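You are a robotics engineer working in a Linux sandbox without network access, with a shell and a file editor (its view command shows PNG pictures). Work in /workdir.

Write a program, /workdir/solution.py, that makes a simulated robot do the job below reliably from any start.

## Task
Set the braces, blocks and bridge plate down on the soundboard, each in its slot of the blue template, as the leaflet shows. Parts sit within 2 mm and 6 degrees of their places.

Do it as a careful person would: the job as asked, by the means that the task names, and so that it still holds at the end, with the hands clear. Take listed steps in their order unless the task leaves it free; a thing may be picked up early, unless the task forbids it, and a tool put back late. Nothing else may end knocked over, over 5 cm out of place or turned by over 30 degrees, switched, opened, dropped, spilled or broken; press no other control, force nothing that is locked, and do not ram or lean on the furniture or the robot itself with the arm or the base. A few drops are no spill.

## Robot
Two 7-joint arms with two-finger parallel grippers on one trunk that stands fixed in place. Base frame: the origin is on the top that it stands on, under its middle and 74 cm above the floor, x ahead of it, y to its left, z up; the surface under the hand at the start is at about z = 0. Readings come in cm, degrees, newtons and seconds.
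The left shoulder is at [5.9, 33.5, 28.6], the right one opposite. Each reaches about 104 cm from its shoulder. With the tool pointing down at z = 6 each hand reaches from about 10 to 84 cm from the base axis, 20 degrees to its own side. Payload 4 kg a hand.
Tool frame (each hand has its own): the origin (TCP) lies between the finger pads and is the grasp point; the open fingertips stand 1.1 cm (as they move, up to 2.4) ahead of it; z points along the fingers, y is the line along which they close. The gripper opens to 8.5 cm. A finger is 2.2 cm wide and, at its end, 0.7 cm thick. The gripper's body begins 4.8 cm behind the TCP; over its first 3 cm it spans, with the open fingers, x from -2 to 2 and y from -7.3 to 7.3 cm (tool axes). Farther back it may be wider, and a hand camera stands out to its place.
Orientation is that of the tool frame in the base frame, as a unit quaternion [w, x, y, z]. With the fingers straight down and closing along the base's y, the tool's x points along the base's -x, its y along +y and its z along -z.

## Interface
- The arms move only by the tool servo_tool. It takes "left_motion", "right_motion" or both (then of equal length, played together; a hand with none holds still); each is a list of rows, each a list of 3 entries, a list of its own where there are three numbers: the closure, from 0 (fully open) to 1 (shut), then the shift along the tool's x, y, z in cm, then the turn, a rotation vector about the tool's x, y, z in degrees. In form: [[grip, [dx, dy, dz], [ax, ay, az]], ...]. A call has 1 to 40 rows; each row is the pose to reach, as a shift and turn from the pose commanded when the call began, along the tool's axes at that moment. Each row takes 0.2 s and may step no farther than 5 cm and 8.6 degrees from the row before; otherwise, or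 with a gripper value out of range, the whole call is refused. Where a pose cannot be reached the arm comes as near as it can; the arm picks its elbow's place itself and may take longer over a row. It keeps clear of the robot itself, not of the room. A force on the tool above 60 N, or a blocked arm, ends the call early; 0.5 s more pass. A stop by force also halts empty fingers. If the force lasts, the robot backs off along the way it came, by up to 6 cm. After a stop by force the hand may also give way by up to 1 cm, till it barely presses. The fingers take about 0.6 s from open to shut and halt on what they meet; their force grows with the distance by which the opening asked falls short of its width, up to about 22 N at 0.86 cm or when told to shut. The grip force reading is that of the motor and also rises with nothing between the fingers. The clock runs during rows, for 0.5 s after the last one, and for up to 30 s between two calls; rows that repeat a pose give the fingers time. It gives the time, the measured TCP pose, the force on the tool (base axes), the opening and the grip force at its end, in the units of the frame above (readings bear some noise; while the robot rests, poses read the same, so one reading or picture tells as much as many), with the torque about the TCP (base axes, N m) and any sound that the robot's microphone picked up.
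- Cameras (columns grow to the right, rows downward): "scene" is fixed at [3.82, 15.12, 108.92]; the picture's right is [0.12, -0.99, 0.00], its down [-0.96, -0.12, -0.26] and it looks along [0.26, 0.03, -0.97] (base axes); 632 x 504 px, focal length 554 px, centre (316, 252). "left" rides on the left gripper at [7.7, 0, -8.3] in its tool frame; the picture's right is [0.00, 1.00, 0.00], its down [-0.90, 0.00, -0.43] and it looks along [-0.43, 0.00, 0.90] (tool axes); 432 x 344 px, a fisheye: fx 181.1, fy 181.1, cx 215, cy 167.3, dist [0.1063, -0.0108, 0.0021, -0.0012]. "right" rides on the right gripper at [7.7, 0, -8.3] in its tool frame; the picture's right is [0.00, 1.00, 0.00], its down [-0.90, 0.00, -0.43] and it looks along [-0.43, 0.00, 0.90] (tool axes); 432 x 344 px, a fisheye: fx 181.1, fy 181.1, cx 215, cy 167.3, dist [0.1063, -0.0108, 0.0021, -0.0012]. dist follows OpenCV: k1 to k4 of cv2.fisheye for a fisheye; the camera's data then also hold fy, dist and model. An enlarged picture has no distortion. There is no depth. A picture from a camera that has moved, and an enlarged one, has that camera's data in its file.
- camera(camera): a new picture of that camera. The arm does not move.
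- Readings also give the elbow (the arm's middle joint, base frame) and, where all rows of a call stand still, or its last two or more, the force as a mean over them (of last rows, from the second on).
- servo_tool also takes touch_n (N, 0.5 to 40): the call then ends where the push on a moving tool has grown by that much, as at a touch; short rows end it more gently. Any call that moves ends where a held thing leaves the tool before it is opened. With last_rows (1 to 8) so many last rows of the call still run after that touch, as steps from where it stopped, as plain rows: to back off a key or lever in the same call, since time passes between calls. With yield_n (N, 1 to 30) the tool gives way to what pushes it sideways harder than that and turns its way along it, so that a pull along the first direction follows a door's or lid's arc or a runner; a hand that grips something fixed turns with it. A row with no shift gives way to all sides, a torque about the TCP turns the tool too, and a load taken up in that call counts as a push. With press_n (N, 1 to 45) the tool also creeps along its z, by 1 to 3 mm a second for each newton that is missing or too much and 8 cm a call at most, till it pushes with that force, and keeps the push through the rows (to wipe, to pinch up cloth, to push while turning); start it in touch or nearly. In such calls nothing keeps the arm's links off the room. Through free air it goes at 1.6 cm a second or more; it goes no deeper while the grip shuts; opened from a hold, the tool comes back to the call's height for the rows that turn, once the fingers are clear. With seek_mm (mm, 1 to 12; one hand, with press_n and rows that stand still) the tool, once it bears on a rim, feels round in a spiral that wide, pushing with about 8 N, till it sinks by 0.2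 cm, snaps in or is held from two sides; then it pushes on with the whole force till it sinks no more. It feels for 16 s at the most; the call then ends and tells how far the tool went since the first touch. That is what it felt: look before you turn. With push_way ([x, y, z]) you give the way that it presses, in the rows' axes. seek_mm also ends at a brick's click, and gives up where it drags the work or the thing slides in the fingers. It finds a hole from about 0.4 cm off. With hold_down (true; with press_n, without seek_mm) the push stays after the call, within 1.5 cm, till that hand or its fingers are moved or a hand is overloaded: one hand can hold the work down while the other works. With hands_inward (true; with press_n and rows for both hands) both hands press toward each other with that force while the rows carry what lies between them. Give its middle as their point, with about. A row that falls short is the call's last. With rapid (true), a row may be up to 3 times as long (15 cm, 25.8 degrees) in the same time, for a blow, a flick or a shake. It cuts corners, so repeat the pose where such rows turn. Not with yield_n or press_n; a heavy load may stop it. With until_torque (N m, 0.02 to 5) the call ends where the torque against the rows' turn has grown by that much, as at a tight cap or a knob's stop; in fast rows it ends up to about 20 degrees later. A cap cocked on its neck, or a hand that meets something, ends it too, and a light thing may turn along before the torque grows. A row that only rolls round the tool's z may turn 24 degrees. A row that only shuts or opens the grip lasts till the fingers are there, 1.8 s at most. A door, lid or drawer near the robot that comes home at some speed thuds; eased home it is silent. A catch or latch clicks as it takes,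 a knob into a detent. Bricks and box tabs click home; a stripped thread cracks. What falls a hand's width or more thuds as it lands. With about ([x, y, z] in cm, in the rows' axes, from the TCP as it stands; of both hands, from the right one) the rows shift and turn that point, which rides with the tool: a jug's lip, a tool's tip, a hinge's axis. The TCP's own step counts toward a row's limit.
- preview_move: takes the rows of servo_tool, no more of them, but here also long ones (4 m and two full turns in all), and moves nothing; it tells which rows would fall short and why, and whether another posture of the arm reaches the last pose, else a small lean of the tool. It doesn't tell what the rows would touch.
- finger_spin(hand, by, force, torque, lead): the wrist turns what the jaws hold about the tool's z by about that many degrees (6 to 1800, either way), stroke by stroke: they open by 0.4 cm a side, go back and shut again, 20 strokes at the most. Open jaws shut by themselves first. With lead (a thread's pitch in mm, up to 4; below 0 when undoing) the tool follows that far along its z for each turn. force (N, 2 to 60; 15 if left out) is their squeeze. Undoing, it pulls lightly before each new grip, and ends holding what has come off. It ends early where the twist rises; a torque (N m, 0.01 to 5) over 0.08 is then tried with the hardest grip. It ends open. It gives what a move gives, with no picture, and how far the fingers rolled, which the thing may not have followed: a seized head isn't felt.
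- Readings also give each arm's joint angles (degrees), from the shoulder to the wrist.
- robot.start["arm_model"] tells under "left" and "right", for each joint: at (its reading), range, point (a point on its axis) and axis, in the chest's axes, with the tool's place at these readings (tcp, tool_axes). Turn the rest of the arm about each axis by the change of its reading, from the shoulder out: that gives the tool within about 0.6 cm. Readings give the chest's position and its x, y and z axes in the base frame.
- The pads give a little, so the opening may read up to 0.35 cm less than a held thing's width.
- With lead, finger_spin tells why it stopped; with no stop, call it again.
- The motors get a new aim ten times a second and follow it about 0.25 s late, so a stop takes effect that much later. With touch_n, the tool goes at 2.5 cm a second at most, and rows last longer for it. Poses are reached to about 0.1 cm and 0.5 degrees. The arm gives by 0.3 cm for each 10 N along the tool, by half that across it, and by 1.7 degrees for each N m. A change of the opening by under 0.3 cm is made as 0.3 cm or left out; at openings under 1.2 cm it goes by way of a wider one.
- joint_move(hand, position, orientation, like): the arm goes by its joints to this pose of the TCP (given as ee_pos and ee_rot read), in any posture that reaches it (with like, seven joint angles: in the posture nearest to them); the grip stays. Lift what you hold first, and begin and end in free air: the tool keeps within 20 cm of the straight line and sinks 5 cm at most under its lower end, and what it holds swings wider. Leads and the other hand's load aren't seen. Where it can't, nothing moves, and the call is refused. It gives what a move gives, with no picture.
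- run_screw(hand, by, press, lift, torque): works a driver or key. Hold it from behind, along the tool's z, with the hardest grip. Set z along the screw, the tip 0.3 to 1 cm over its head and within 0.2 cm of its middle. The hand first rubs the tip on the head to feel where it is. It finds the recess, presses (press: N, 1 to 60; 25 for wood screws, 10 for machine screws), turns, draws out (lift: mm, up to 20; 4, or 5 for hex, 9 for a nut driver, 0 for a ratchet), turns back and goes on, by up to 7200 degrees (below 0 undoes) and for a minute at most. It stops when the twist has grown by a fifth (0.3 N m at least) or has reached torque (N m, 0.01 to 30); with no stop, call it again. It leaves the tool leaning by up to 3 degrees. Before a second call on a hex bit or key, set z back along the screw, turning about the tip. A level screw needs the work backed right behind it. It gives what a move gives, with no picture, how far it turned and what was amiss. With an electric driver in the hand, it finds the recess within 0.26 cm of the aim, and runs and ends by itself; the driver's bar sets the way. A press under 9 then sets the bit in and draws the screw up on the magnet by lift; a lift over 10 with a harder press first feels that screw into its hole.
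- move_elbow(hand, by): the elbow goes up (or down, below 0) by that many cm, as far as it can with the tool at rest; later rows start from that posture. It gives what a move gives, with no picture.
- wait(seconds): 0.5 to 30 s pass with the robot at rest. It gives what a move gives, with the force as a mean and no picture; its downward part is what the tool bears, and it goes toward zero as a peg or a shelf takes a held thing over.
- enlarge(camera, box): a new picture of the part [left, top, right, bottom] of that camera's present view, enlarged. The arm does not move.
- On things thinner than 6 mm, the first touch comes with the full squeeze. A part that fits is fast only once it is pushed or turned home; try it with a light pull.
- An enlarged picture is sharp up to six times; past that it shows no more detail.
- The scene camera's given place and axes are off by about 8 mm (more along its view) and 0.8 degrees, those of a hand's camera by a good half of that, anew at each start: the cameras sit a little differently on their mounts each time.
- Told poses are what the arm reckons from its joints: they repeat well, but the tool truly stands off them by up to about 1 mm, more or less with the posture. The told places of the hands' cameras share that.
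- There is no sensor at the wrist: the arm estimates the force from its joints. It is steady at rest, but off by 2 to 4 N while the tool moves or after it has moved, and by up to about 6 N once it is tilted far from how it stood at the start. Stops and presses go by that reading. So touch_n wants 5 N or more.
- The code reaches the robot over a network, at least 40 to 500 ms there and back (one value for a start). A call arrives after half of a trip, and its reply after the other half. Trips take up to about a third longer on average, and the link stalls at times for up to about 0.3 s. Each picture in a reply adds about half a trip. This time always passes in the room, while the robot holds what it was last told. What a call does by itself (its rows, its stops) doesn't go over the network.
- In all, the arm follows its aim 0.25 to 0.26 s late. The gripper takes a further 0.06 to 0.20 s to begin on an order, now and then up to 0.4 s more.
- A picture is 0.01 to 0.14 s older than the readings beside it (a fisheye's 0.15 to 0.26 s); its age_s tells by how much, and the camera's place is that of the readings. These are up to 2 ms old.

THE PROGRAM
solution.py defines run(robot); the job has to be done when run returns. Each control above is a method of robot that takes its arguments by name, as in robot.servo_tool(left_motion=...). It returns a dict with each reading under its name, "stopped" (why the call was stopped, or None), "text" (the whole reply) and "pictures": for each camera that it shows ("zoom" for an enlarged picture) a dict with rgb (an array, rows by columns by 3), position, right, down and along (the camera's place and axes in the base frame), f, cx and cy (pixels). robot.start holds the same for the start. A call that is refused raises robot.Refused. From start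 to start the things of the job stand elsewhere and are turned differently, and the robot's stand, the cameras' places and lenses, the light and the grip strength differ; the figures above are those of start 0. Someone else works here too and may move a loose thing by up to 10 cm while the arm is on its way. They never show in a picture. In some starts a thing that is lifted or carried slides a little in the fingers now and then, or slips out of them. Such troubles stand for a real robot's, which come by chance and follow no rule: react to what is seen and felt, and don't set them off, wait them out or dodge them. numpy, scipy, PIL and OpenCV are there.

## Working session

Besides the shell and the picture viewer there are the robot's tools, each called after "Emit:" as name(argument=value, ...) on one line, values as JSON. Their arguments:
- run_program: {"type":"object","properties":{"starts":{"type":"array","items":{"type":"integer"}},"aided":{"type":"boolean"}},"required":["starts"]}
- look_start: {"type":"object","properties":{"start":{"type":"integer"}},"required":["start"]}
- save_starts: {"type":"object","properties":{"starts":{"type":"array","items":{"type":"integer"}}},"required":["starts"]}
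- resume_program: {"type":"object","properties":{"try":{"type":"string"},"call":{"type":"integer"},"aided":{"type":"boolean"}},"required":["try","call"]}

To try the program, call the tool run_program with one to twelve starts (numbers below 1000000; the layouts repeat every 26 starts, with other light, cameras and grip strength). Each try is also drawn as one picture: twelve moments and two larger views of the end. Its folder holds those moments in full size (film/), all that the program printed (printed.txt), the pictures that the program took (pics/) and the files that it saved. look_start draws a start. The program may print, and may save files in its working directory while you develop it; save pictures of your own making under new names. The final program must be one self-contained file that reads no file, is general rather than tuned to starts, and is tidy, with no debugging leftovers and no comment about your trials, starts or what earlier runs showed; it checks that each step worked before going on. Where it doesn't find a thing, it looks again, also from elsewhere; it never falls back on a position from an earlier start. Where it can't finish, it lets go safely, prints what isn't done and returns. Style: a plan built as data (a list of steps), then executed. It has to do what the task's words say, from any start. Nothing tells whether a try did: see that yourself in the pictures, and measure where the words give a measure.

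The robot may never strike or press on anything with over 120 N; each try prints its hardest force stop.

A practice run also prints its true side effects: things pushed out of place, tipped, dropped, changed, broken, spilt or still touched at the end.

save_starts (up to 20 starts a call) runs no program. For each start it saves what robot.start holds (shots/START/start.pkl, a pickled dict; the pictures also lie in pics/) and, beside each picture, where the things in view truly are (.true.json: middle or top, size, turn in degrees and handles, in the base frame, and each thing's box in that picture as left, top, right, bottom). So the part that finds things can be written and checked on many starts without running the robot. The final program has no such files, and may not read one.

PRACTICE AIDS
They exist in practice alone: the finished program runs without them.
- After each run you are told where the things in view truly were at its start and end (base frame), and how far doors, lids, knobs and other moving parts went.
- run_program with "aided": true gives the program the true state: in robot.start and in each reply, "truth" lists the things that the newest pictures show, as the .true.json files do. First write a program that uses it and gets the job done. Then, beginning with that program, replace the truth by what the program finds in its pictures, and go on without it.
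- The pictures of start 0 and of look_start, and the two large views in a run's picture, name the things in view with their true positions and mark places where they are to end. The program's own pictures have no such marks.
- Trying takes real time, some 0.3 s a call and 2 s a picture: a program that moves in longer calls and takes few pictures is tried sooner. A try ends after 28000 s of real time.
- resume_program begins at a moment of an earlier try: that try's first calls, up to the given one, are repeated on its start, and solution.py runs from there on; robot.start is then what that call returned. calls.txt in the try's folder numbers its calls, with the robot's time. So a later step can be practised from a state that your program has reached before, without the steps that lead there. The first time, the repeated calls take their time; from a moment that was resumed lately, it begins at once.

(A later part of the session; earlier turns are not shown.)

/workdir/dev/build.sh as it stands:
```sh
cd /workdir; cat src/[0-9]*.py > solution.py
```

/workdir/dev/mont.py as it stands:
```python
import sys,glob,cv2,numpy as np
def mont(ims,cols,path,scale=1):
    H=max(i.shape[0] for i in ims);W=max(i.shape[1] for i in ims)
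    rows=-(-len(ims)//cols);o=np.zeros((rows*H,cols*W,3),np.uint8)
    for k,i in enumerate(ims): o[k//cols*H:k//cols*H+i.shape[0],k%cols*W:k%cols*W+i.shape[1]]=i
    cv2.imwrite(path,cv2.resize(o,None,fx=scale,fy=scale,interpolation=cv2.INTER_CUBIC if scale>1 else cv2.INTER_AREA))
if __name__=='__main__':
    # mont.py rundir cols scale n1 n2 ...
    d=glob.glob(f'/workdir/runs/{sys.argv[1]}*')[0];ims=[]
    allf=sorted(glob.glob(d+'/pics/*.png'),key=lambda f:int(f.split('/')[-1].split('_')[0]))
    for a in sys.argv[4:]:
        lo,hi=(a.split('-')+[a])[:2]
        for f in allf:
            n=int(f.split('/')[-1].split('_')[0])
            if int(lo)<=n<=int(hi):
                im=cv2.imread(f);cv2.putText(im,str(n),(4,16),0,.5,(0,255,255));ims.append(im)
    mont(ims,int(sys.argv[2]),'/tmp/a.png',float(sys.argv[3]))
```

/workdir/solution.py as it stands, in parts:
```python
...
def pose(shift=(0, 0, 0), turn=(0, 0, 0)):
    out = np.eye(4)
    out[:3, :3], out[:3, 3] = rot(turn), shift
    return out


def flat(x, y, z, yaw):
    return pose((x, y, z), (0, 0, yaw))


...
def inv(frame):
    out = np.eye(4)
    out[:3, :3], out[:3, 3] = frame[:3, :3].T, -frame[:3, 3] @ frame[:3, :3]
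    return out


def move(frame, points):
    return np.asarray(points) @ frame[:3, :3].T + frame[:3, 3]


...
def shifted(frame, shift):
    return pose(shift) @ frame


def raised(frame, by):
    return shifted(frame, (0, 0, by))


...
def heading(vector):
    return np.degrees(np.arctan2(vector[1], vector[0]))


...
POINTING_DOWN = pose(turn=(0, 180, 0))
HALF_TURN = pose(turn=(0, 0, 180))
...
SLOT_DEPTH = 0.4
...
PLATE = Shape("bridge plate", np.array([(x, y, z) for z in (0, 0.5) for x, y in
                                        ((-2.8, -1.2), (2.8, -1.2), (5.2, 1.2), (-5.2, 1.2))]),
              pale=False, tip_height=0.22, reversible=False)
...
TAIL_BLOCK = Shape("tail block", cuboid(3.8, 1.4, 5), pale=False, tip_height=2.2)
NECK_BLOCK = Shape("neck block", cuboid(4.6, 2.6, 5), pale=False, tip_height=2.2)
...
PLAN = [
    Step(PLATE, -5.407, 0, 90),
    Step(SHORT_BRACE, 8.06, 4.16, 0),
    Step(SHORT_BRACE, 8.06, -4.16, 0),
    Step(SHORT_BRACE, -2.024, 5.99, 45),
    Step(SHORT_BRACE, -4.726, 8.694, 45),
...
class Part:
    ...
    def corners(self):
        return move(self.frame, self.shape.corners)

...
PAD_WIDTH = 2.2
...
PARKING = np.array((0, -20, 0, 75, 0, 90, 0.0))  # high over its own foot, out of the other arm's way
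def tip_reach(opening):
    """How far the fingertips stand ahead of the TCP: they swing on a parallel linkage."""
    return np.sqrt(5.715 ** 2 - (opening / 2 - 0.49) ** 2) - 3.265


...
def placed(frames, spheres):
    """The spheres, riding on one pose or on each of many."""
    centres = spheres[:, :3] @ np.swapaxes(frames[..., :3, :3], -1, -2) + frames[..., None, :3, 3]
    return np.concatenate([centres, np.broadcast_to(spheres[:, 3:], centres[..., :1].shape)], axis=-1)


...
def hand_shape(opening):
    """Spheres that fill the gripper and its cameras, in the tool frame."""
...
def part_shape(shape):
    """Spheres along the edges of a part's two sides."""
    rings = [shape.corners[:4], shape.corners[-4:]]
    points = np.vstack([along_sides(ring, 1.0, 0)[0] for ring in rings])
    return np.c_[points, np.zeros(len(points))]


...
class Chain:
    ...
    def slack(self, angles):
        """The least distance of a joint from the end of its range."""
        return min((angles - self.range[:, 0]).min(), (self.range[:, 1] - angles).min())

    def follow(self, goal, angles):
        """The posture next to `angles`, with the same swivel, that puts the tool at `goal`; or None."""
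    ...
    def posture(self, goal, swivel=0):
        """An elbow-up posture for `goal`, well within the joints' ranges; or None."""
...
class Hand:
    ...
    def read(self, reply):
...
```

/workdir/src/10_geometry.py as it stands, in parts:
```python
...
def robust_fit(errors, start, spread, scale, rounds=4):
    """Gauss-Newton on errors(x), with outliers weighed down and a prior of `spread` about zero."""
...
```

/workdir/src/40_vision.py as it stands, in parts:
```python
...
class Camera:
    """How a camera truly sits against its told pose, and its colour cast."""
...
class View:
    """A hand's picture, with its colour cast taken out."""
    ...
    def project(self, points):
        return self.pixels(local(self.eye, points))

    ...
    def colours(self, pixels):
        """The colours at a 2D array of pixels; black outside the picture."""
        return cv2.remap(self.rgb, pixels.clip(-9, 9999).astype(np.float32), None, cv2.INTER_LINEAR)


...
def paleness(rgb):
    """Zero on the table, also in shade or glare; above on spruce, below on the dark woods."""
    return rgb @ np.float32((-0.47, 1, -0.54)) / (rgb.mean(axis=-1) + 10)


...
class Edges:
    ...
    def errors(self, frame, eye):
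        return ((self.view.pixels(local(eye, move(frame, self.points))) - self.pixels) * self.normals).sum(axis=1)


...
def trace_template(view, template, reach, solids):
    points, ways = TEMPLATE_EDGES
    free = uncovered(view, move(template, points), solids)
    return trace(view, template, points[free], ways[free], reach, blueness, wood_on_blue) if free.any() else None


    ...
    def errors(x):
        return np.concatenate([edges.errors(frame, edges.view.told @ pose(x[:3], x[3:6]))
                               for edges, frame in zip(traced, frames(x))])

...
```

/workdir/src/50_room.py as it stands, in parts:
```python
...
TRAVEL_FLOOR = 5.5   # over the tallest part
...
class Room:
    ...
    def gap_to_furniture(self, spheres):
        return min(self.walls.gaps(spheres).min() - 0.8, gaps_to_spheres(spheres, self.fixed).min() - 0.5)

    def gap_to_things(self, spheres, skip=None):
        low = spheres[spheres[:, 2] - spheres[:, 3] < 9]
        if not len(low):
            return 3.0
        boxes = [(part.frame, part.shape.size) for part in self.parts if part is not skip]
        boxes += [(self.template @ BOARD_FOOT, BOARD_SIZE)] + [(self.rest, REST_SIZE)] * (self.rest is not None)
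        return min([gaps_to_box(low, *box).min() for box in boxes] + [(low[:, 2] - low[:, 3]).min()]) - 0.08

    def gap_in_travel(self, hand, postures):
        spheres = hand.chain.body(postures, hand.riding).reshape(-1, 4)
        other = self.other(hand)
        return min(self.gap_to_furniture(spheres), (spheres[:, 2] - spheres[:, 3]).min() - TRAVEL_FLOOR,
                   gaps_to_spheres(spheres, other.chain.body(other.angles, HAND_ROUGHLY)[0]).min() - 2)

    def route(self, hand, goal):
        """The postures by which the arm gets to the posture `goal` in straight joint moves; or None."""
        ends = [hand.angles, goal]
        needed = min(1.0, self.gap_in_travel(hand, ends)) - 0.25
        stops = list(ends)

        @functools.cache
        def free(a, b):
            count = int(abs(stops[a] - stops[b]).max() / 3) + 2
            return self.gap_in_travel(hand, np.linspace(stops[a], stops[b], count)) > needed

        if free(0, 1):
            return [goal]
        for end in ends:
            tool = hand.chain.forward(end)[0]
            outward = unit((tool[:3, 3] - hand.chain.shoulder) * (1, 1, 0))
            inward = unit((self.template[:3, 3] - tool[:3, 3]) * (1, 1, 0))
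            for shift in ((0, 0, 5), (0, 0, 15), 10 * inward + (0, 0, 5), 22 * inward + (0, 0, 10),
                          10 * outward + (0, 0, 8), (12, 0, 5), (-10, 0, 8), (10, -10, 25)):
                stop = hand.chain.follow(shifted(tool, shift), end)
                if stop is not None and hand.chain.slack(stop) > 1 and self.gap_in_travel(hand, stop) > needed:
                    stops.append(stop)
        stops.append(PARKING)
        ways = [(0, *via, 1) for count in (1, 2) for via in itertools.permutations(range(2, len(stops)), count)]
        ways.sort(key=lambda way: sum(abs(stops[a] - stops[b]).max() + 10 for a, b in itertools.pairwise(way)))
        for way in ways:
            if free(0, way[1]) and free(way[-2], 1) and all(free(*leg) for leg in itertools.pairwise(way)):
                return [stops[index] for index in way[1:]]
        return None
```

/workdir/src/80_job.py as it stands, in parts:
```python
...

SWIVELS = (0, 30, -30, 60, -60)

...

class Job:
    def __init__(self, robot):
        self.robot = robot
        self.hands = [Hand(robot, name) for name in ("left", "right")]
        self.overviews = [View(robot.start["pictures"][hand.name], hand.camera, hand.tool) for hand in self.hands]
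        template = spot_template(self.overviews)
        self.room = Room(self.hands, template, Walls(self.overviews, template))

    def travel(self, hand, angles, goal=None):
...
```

View /tmp/a.png

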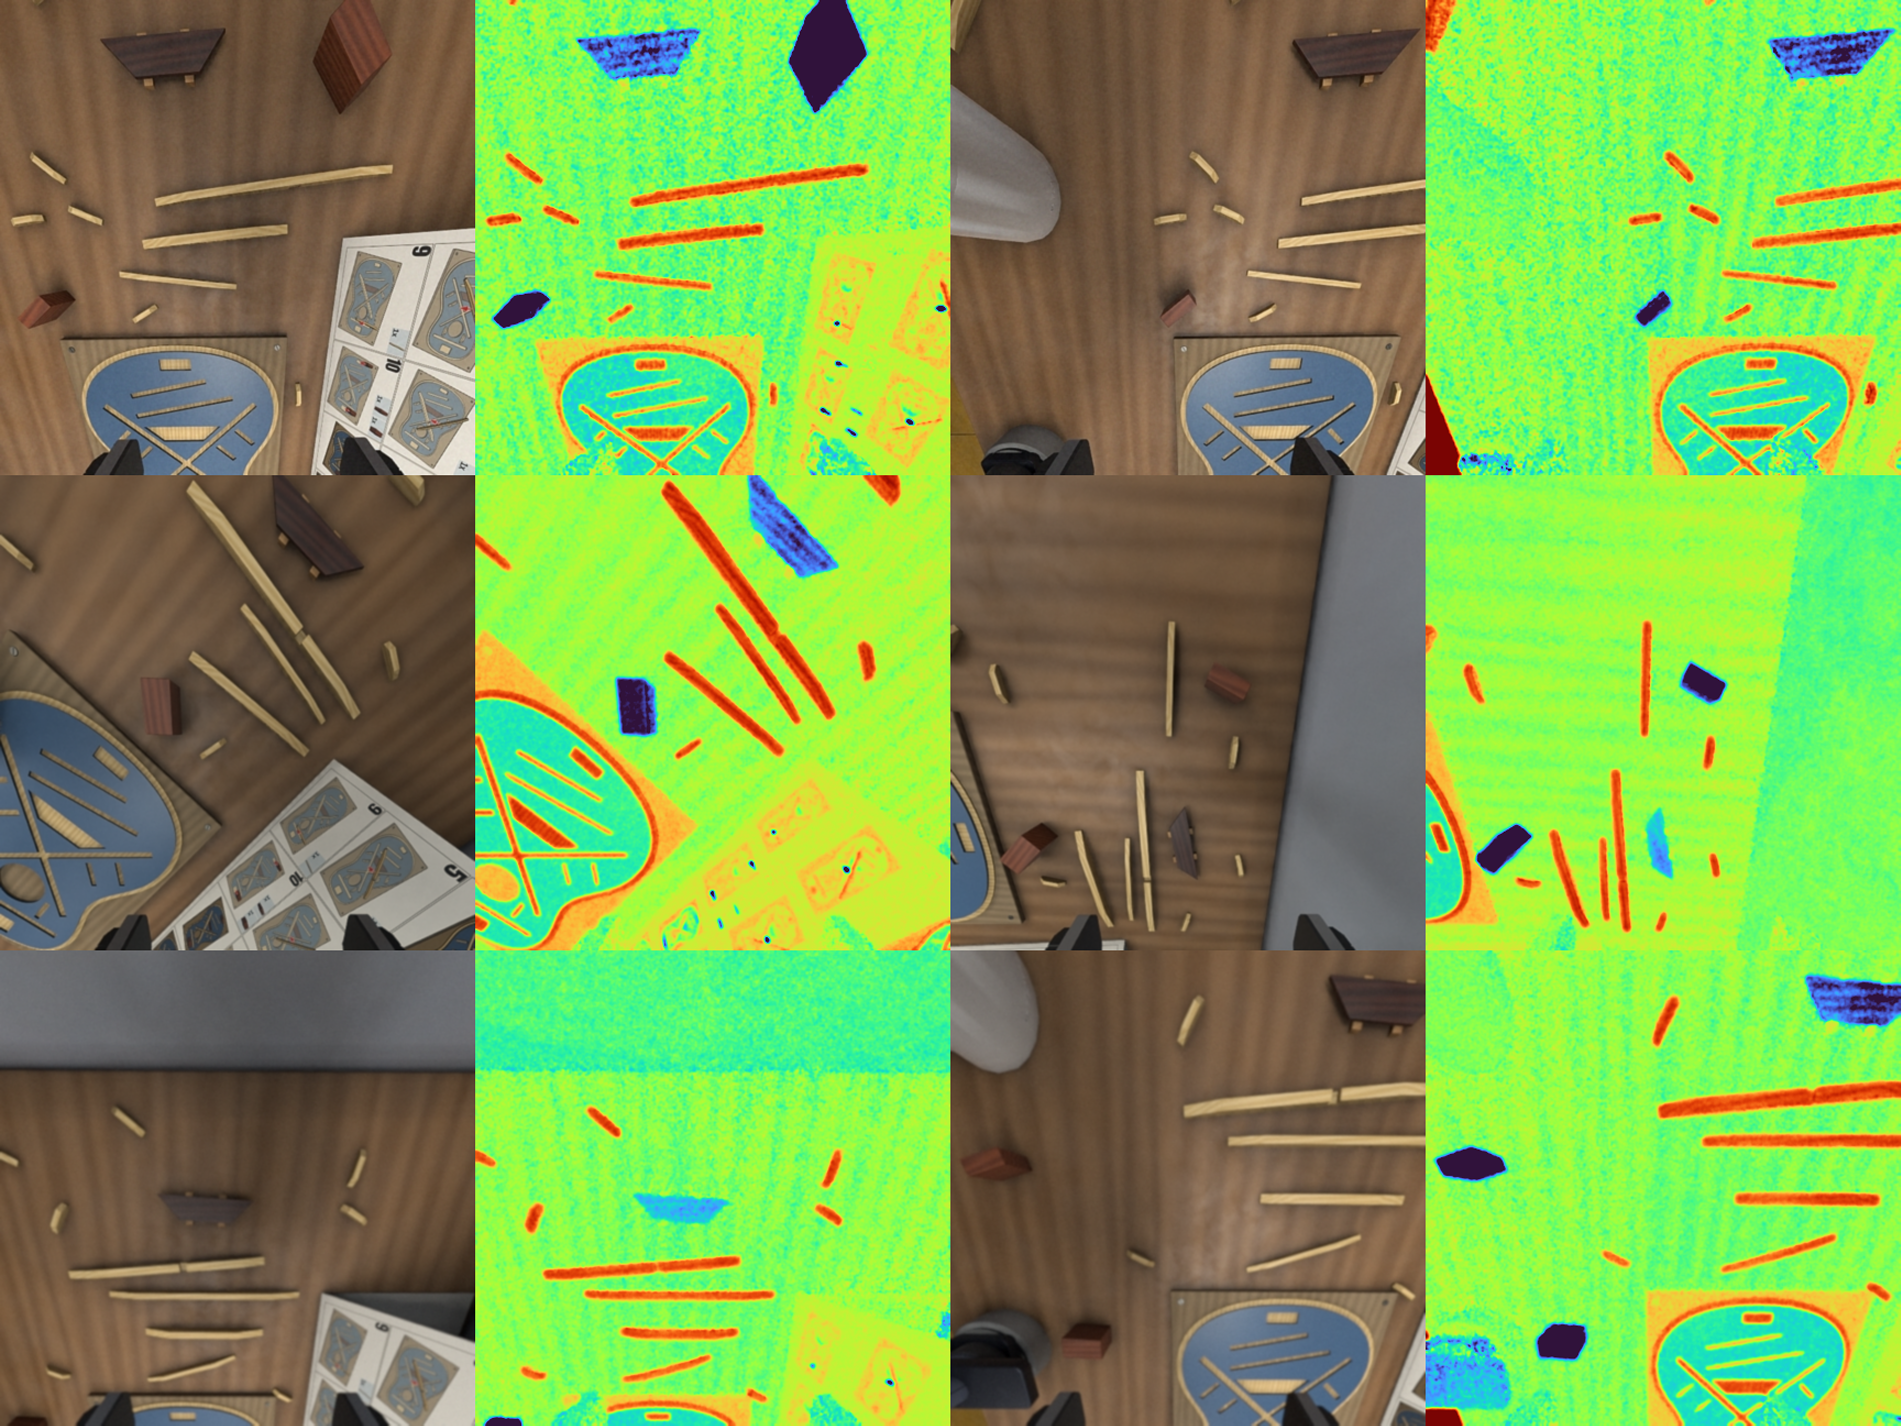

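```bash
cd /workdir; python3 - <<'E'
s=open('src/50_room.py').read()
a=s.index("    def route(self")
s=s[:a]+'''    def route(self, hand, goal):
        """The postures by which the arm gets to the posture `goal` in straight joint moves; or None."""
        needed = min(1.0, self.gap_in_travel(hand, [hand.angles, goal])) - 0.25

        def free(a, b):
            postures = np.linspace(a, b, int(abs(a - b).max() / 2.5) + 2)
            return all(self.gap_in_travel(hand, postures[first::4]) > needed for first in (0, 2, 1, 3)
                       if first < len(postures))

        def extended(ways, stop):
            nearest = sorted(ways, key=lambda way: abs(way[-1] - stop).max())[:2]
            return next((way + [stop] for way in ways[:1] + nearest if free(way[-1], stop)), None)

        if free(hand.angles, goal):
            return [goal]
        trees, chance = ([[hand.angles]], [[goal]]), np.random.default_rng(0)
        for attempt in range(900):
            share = chance.choice([0, 0.5, 1, chance.random()])
            stop = hand.angles + share * (goal - hand.angles) + chance.normal(0, min(6 + attempt / 8, 35), 7)
            if hand.chain.slack(stop) < 3 or stop[3] < 30 or self.gap_in_travel(hand, stop) < needed + 0.5:
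                continue
            halves = [extended(tree, stop) for tree in trees]
            if all(halves):
                way = halves[0] + halves[1][-2::-1]
                for index in range(len(way) - 2, 0, -1):
                    if free(way[index - 1], way[index + 1]):
                        del way[index]
                return way[1:]
            for tree, half in zip(trees, halves):
                tree += [half] if half else []
        return None
'''
s=s.replace('''    def gap_in_travel(self, hand, postures):
        spheres = hand.chain.body(postures, hand.riding).reshape(-1, 4)''','''    def gap_in_travel(self, hand, postures):
        spheres = hand.chain.body(postures, hand.riding).reshape(-1, 4)''')
open('src/50_room.py','w').write(s)
s=open('src/80_job.py').read()
a=s.index("SWIVELS =");b=s.index("class Job")
s=s[:a]+s[b:]
open('src/80_job.py','w').write(s)
E
cat > src/70_grasp.py <<'E'


# ---------------------------------------------------------------- choosing a grasp

SWIVELS = (0, 30, -30, 60, -60, 90, -90)
HOVER_FLOOR = TRAVEL_FLOOR + 1.5


def tool_turn(yaw, pitch=0, roll=0):
    """Fingers down, the camera on the side facing away from `yaw`; with pitch above 0 it is on top."""
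    return flat(0, 0, 0, yaw) @ POINTING_DOWN @ pose(turn=(0, pitch, 0)) @ pose(turn=(roll, 0, 0))


@dataclass(eq=False)
class Grasp:
    tool: np.ndarray  # in the part's frame
    width: float
    cost: float
    square: bool      # the pads lie flat on the part, so that it stays as it stood


@functools.cache
def side_grasps(shape):
    """The ways to take a standing part by its sides, the plainest first."""
    length, width, _ = shape.size
    farthest = np.abs(shape.corners[-4:, 0]).min() - (0.4 if shape.pale else 1.2)
    grasps = []
    for yaw, pitch, roll, shift in itertools.product(
            (0, 180), (0, 12, -12, 22, -22, 32, 42, 52, 62), (0, 12, -12, 22, -22, 30, -30),
            (0, 0.5, -0.5, 1.5, -1.5, 3, -3, 5, -5, 7.5, -7.5)):
        if abs(shift) > farthest or (0 < abs(shift) < 1 and length > 5):
            continue
        turn, tip = tool_turn(yaw, pitch, roll), tip_reach(width)
        tips = move(turn, [(x * PAD_WIDTH / 2, y * width / 2, tip) for x in (-1, 1) for y in (-1, 1)])
        bearing = move(turn, (-np.clip(pitch / 30, -0.7, 0.7), 0, tip))
        low = min(shape.tip_height, 0.45) if roll and shape.pale else shape.tip_height
        tool = shifted(turn, (shift - bearing[0], -bearing[1], low - tips[:, 2].min()))
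        cost = abs(pitch) / (10 if pitch > 0 else 6) + abs(shift) / 2 + abs(roll) / 3
        grasps.append(Grasp(tool, width, cost, roll == 0))
    return sorted(grasps, key=lambda grasp: grasp.cost)


@dataclass
class Reach:
    """How a hand gets down to a pose: from `hover`, in the posture `angles`, with that opening."""
    tool: np.ndarray
    hover: np.ndarray
    angles: np.ndarray
    opening: float


def plan_reach(room, hand, part, frame, grasp):
    """How the hand can take or leave the part at `frame` with that grasp; or None."""
    tool = frame @ grasp.tool
    for play in (1.4, 1.0, 0.7):
        fingers = hand_shape(round(grasp.width + play, 1))
        if room.gap_to_things(placed(tool, fingers), skip=part) > (0 if play < 1 else 0.03):
            break
    else:
        return None
    riding = np.vstack([fingers, placed(inv(grasp.tool), part_shape(part.shape))])
    spheres = placed(tool, riding)
    hover = raised(tool, HOVER_FLOOR - (spheres[:, 2] - spheres[:, 3]).min())
    if room.gap_to_furniture(placed(tool, fingers)) < 0:
        return None
    for swivel in SWIVELS:
        low = hand.chain.posture(tool, swivel)
        high = None if low is None else hand.chain.follow(hover, low)
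        if high is not None and hand.chain.slack(high) > 2:
            body = hand.chain.body([low, (low + high) / 2, high], fingers).reshape(-1, 4)
            if room.gap_to_furniture(body) > 0:
                return Reach(tool, hover, high, grasp.width + play)
    return None


def release_frame(shape, seat):
    """Where the part is let go: in its seat, or as deep as the fingertips let it."""
    return raised(seat, max(0, SLOT_DEPTH + 0.1 - shape.tip_height))


def plan_setting(room, hands, part, seat):
    """Yields hand, grasp and both reaches that take the part straight to its seat, the best first."""
    seats = [seat, seat @ HALF_TURN] if part.shape.reversible else [seat]
    square = [grasp for grasp in side_grasps(part.shape) if grasp.square]
    offers = [(grasp.cost + 2.5 * rank, rank, grasp) for rank in range(len(hands)) for grasp in square]
    for _, tier in itertools.groupby(sorted(offers, key=lambda offer: offer[:2]), key=lambda offer: offer[:2]):
        plans = []
        for _, rank, grasp in tier:
            hand = hands[rank]
            pick = plan_reach(room, hand, part, part.frame, grasp)
            puts = [plan_reach(room, hand, part, release_frame(part.shape, goal), grasp) for goal in seats if pick]
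            plans += [(hand, grasp, pick, put) for put in puts if put]
        yield from sorted(plans, key=lambda plan: abs(plan[2].angles - plan[3].angles).max()
                          + abs(plan[2].angles - plan[0].angles).max() / 2)
E
sh dev/build.sh; cat > dev/offline.py <<'E'
import pickle,sys,time
sys.path.insert(0,'/workdir');sys.path.insert(0,'/workdir/dev')
from solution import *
np.set_printoptions(precision=1,suppress=True,linewidth=220)
TR=pickle.load(open('/workdir/dev/truth.pkl','rb'))
SH={s.shape.name:s.shape for s in PLAN}
class R: pass
def part_of(t):
    sh=SH[t['name']];return Part(sh,flat(*t['centre'][:2],t['foot_top_z'][0],t['yaw']+(90 if sh in(TAIL_BLOCK,NECK_BLOCK,PLATE) and t['size'][0]<t['size'][1] else 0)),True)
def make(s):
    r=R();r.start=pickle.load(open(f'/workdir/shots/{s}/start.pkl','rb'))
    j=Job(r)
    for h in j.hands: h.angles=PARKING.copy()
    j.room.loose=[part_of(t) for t in TR[s] if t['name'] in SH]
    j.room.rest=[shifted(p.frame,(0,0,-.8)) for p in j.room.loose if p.shape is PLATE][0]
    return j
def describe(g):
    z=g.tool[:3,2];return f'cost{g.cost:.1f} lean({np.degrees(np.arcsin(z[0])):.0f},{np.degrees(np.arcsin(z[1])):.0f}) x{g.tool[0,3]+2.4*z[0]:.1f}'
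E
cat > /tmp/t.py <<'E'
exec(open('/workdir/dev/offline.py').read())
for s in range(26):
    j=make(s);t=time.time();room=j.room;out=[]
    for st in PLAN:
        c=[p for p in room.loose if p.shape is st.shape]
        if not c: continue
        p=c[0];seat=room.template@st.seat
        plan=next(plan_setting(room,j.hands,p,seat),None)
        if plan is None:
            any_=[next((describe(g) for g in side_grasps(p.shape) if plan_reach(room,h,p,p.frame,g)),None) for h in j.hands]
            out.append(f'   NONE {p.shape.name} {p.frame[:2,3]} {heading(p.frame[:2,0]):.0f} {any_}')
        elif plan[1].cost>0 or plan[0].name!='left': out.append(f'   {p.shape.name} {p.frame[:2,3]} {heading(p.frame[:2,0]):.0f} {plan[0].name} {describe(plan[1])} q3={plan[2].angles[2]:.0f},{plan[3].angles[2]:.0f}')
        room.loose.remove(p);p.frame=seat;room.seated[st]=p
    print(s,round(time.time()-t,1));print('\n'.join(o for o in out if 'NONE' in o or s in(2,4) or float(o.split('cost')[1].split()[0])>3))
E
python3 /tmp/t.py
```

```text
0 3.8
   NONE wide cross brace [54.9 50.4] -176 ['cost9.5 lean(20,-22) x0.6', 'cost15.0 lean(-47,-22) x4.6']
   NONE short tone bar [ 7.1 46.7] -133 ['cost12.5 lean(-47,22) x-0.4', None]
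1 1.6
   NONE slim cross brace [48.  38.9] 170 ['cost5.5 lean(0,-12) x-3.0', 'cost9.5 lean(-20,-22) x-0.6']
   NONE neck block [ 6.7 24.5] 14 ['cost5.5 lean(52,-0) x-0.1', 'cost5.5 lean(52,-0) x-0.1']
2 1.3
   bridge plate [22.3 66.9] 9 left cost2.2 lean(-22,0) x-0.6 q3=0,30
   NONE short brace [10.9 72.8] 175 ['cost4.0 lean(0,-12) x-0.0', None]
   short brace [34.9 67.2] 161 left cost1.2 lean(12,-0) x0.4 q3=0,0
   short brace [ 4.3 48.2] -175 left cost4.2 lean(-42,0) x-0.5 q3=30,30
   short brace [27.7 48.6] -104 left cost1.2 lean(12,-0) x0.4 q3=0,0
   short brace [ 0.8 44.2] -45 left cost4.5 lean(42,-0) x-0.0 q3=30,-30
   wide cross brace [24.7 62. ] 0 left cost2.2 lean(-22,0) x-0.6 q3=0,30
   slim cross brace [-12.8  44.8] -90 left cost3.0 lean(22,-0) x-0.9 q3=0,-30
   long tone bar [27.9 59.4] -3 left cost2.2 lean(-22,0) x-0.6 q3=0,30
   short tone bar [ 4.2 65.8] -3 left cost2.2 lean(22,-0) x0.6 q3=0,-30
   transverse bar [28.  54.6] 9 left cost0.8 lean(-0,0) x1.5 q3=0,0
   tail block [ 4.6 71.4] -116 left cost2.2 lean(-22,0) x-0.6 q3=0,30
   neck block [21.7 48. ] 133 left cost2.5 lean(-22,0) x-0.2 q3=-30,0
3 1.5
   NONE short brace [50.7  7.7] 148 [None, None]
   short brace [33.  40.5] -37 left cost3.5 lean(-32,0) x-0.1 q3=0,0
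   short tone bar [16.6 39.5] -30 left cost4.0 lean(-32,0) x0.9 q3=30,0
4 0.2
   short brace [35.  80.1] 123 left cost2.0 lean(12,0) x0.4 q3=0,0
   short tone bar [11.8 47.6] 167 left cost4.0 lean(32,-0) x-0.9 q3=-60,30
   transverse bar [54.6 77. ] -176 left cost0.8 lean(0,0) x1.5 q3=30,0
5 1.2
   NONE short brace [49.3  9.1] -19 ['cost11.8 lean(38,-22) x-0.0', 'cost11.8 lean(38,-22) x-0.0']
6 0.3
   short brace [10.9 26.3] -176 left cost4.2 lean(42,-0) x0.5 q3=30,0
7 0.6
   NONE short tone bar [31.9 40. ] 13 ['cost9.5 lean(-20,22) x-0.6', 'cost6.0 lean(12,12) x-1.1']
8 2.4
   NONE short brace [15.7 41.1] -139 [None, None]
   NONE short brace [54.4 47.7] -8 ['cost4.0 lean(0,12) x-0.0', 'cost15.2 lean(43,30) x0.4']
   NONE short tone bar [32.6 49.1] -178 ['cost4.8 lean(0,-12) x1.5', 'cost9.5 lean(-20,-22) x-0.6']
9 1.1
   NONE short brace [10.2  1.7] -64 ['cost9.2 lean(-50,-12) x-0.4', 'cost9.2 lean(-50,-12) x-0.4']
10 0.4
   neck block [13.6 27.4] -149 right cost3.2 lean(32,-0) x0.6 q3=-30,30
11 0.2

12 0.8
   slim cross brace [45.5 38.2] 7 right cost6.7 lean(42,-0) x-4.5 q3=0,30
13 2.2
   NONE wide cross brace [17.2 40.1] 2 ['cost12.0 lean(-20,22) x4.4', 'cost11.0 lean(-20,22) x2.4']
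14 0.4
   short brace [29.1 51.2] -75 left cost4.5 lean(-42,0) x0.0 q3=0,0
15 1.4
   short brace [25.7 38.2] -72 left cost3.2 lean(-32,0) x-0.6 q3=30,0
   short brace [ 4.4 25.2] 14 left cost5.2 lean(52,-0) x0.4 q3=60,0
   short brace [11.2 27. ] -168 left cost4.5 lean(42,-0) x-0.0 q3=30,0
   NONE wide cross brace [42.1 49.1] 12 ['cost4.8 lean(0,12) x-1.5', 'cost8.9 lean(41,12) x-1.0']
16 0.3

17 0.4
   short brace [ 5.7 24.9] -135 left cost4.2 lean(-42,0) x-0.5 q3=30,0
   neck block [ 9.8 42.3] -4 left cost4.2 lean(-42,0) x-0.5 q3=30,0
18 0.6
   short brace [49.4 39.8] 135 left cost3.2 lean(32,-0) x0.6 q3=0,0
   slim cross brace [31.1 37.1] -175 right cost5.0 lean(-12,0) x7.1 q3=0,-30
   neck block [12.4 25.7] 160 left cost3.5 lean(32,-0) x0.1 q3=30,0
19 1.3
   NONE short brace [40.1  8.6] -167 [None, None]
   tail block [15.9 28.9] 90 left cost4.2 lean(42,-0) x0.5 q3=30,-30
20 0.8
   NONE short tone bar [22.8 40.5] 173 ['cost10.5 lean(29,-22) x0.6', 'cost11.3 lean(29,-22) x-0.9']
21 1.2
   short brace [15.9 30.8] -144 left cost4.2 lean(42,-0) x0.5 q3=30,0
   NONE long tone bar [34.8 51.2] 11 ['cost11.0 lean(-20,22) x-3.6', 'cost9.5 lean(20,22) x0.6']
22 4.0
   NONE slim cross brace [33.8  9.4] -179 [None, None]
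   NONE tail block [17.  39.9] 89 ['cost9.2 lean(50,12) x0.4', 'cost6.0 lean(12,12) x0.4']
23 2.0
   NONE long tone bar [31.5 50.8] 7 ['cost15.2 lean(-43,30) x-0.4', 'cost10.3 lean(20,22) x-0.9']
   tail block [ 3.5 21.1] 161 left cost4.2 lean(42,-0) x0.5 q3=-30,0
   NONE neck block [12.3 48.8] 63 ['cost11.2 lean(-10,30) x-0.4', 'cost9.5 lean(20,22) x0.7']
24 0.3
   short brace [36.9 41.5] 149 left cost4.2 lean(42,-0) x0.5 q3=0,0
25 0.2
```

```bash
cd /workdir; cat > /tmp/t.py <<'E'
exec(open('/workdir/dev/offline.py').read())
from mont import mont
ims=[]
for s,ks in ((3,(0,2,4,6,8,10,12,14,16,19)),):
  D=pickle.load(open(f'runs/010_start{s}/log.pkl','rb'))
  acc=[]
  for k in ks:
    h,p,tool,o=D['log'][k]
    cam=Camera(p);cam.offset,cam.gains=D['cams'][h];v=View(p,cam,tool);T=D['template']
    e=trace_template(v,T,.5,[]);x=robust_fit(lambda x:e.errors(T@pose(x[:3],x[3:]),v.eye),np.zeros(6),[.3]*6,.03);T=T@pose(x[:3],x[3:])
    U,V=np.meshgrid(np.arange(-22,22,.04),np.arange(17,-17,-.04))
    c=v.colours(v.project(move(T,np.dstack([U,V,U*0-.65]))));c[c.sum(2)<60]=np.nan;acc.append(c)
  im=np.nan_to_num(np.nanmedian(acc,0)).astype('u1')[...,::-1].copy()
  for u in range(-21,22):cv2.line(im,(int((u+22)/.04),415),(int((u+22)/.04),435),(0,255,0))
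  for w in range(-16,17):cv2.line(im,(540,int((17-w)/.04)),(560,int((17-w)/.04)),(0,255,0))
  g=paleness(np.nanmedian(acc,0).astype('f4'))
  print([(round(u,1),round(a*1000)) for u,a in zip(U[0],np.nanmean(g[abs(abs(V[:,0])-12)<1],0)) if 17.2<abs(u+.5)<19 and np.isfinite(a)][::2])
  print([(round(u,1),round(a*1000)) for u,a in zip(V[:,0],np.nanmean(g[:,abs(U[0]-8)<5],1)) if 13.2<abs(u)<15 and np.isfinite(a)][::2])
  ims.append(im)
st=pickle.load(open('shots/19/start.pkl','rb'));ims.append(cv2.resize(st['pictures']['right']['rgb'][30:230,150:400,::-1],None,fx=4,fy=4,interpolation=cv2.INTER_CUBIC))
mont(ims,2,'/tmp/a.png',.8)
E
python3 /tmp/t.py 2>&1 | sed 's/np.float64//g' | grep -v Warn
```

```text
  im=np.nan_to_num(np.nanmedian(acc,0)).astype('u1')[...,::-1].copy()
  g=paleness(np.nanmedian(acc,0).astype('f4'))
[((-19.5), -4), ((-19.4), 4), ((-19.3), -3), ((-19.2), -6), ((-19.2), 0), ((-19.1), 6), ((-19.0), 15), ((-18.9), 18), ((-18.8), 21), ((-18.8), 23), ((-18.7), 26), ((-18.6), 27), ((-18.5), 27), ((-18.4), 29), ((-18.4), 29), ((-18.3), 29), ((-18.2), 28), ((-18.1), 27), ((-18.0), 26), ((-18.0), 26), ((-17.9), 25), ((-17.8), 26), ((-17.7), 25), ((16.8), 24), ((16.8), 24), ((16.9), 26), ((17.0), 25), ((17.1), 26), ((17.2), 26), ((17.2), 27), ((17.3), 30), ((17.4), 31), ((17.5), 31), ((17.6), 30), ((17.6), 30), ((17.7), 28), ((17.8), 24), ((17.9), 17), ((18.0), 11), ((18.0), -1), ((18.1), -10), ((18.2), -10), ((18.3), -10), ((18.4), -12), ((18.4), -12)]
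[((15.0), -7), ((14.9), -7), ((14.8), -7), ((14.7), -7), ((14.6), -7), ((14.6), -7), ((14.5), -8), ((14.4), -7), ((14.3), -6), ((14.2), -5), ((14.2), -2), ((14.1), 3), ((14.0), 9), ((13.9), 16), ((13.8), 20), ((13.8), 23), ((13.7), 25), ((13.6), 26), ((13.5), 27), ((13.4), 27), ((13.4), 27), ((13.3), 27), ((13.2), 27), ((-13.3), 25), ((-13.4), 26), ((-13.4), 26), ((-13.5), 26), ((-13.6), 27), ((-13.7), 27), ((-13.8), 25), ((-13.8), 22), ((-13.9), 15), ((-14.0), 2), ((-14.1), -5), ((-14.2), -8), ((-14.2), -9), ((-14.3), -10), ((-14.4), -11), ((-14.5), -10), ((-14.6), -9), ((-14.6), -7), ((-14.7), -7), ((-14.8), -7), ((-14.9), -8), ((-15.0), -9)]
```

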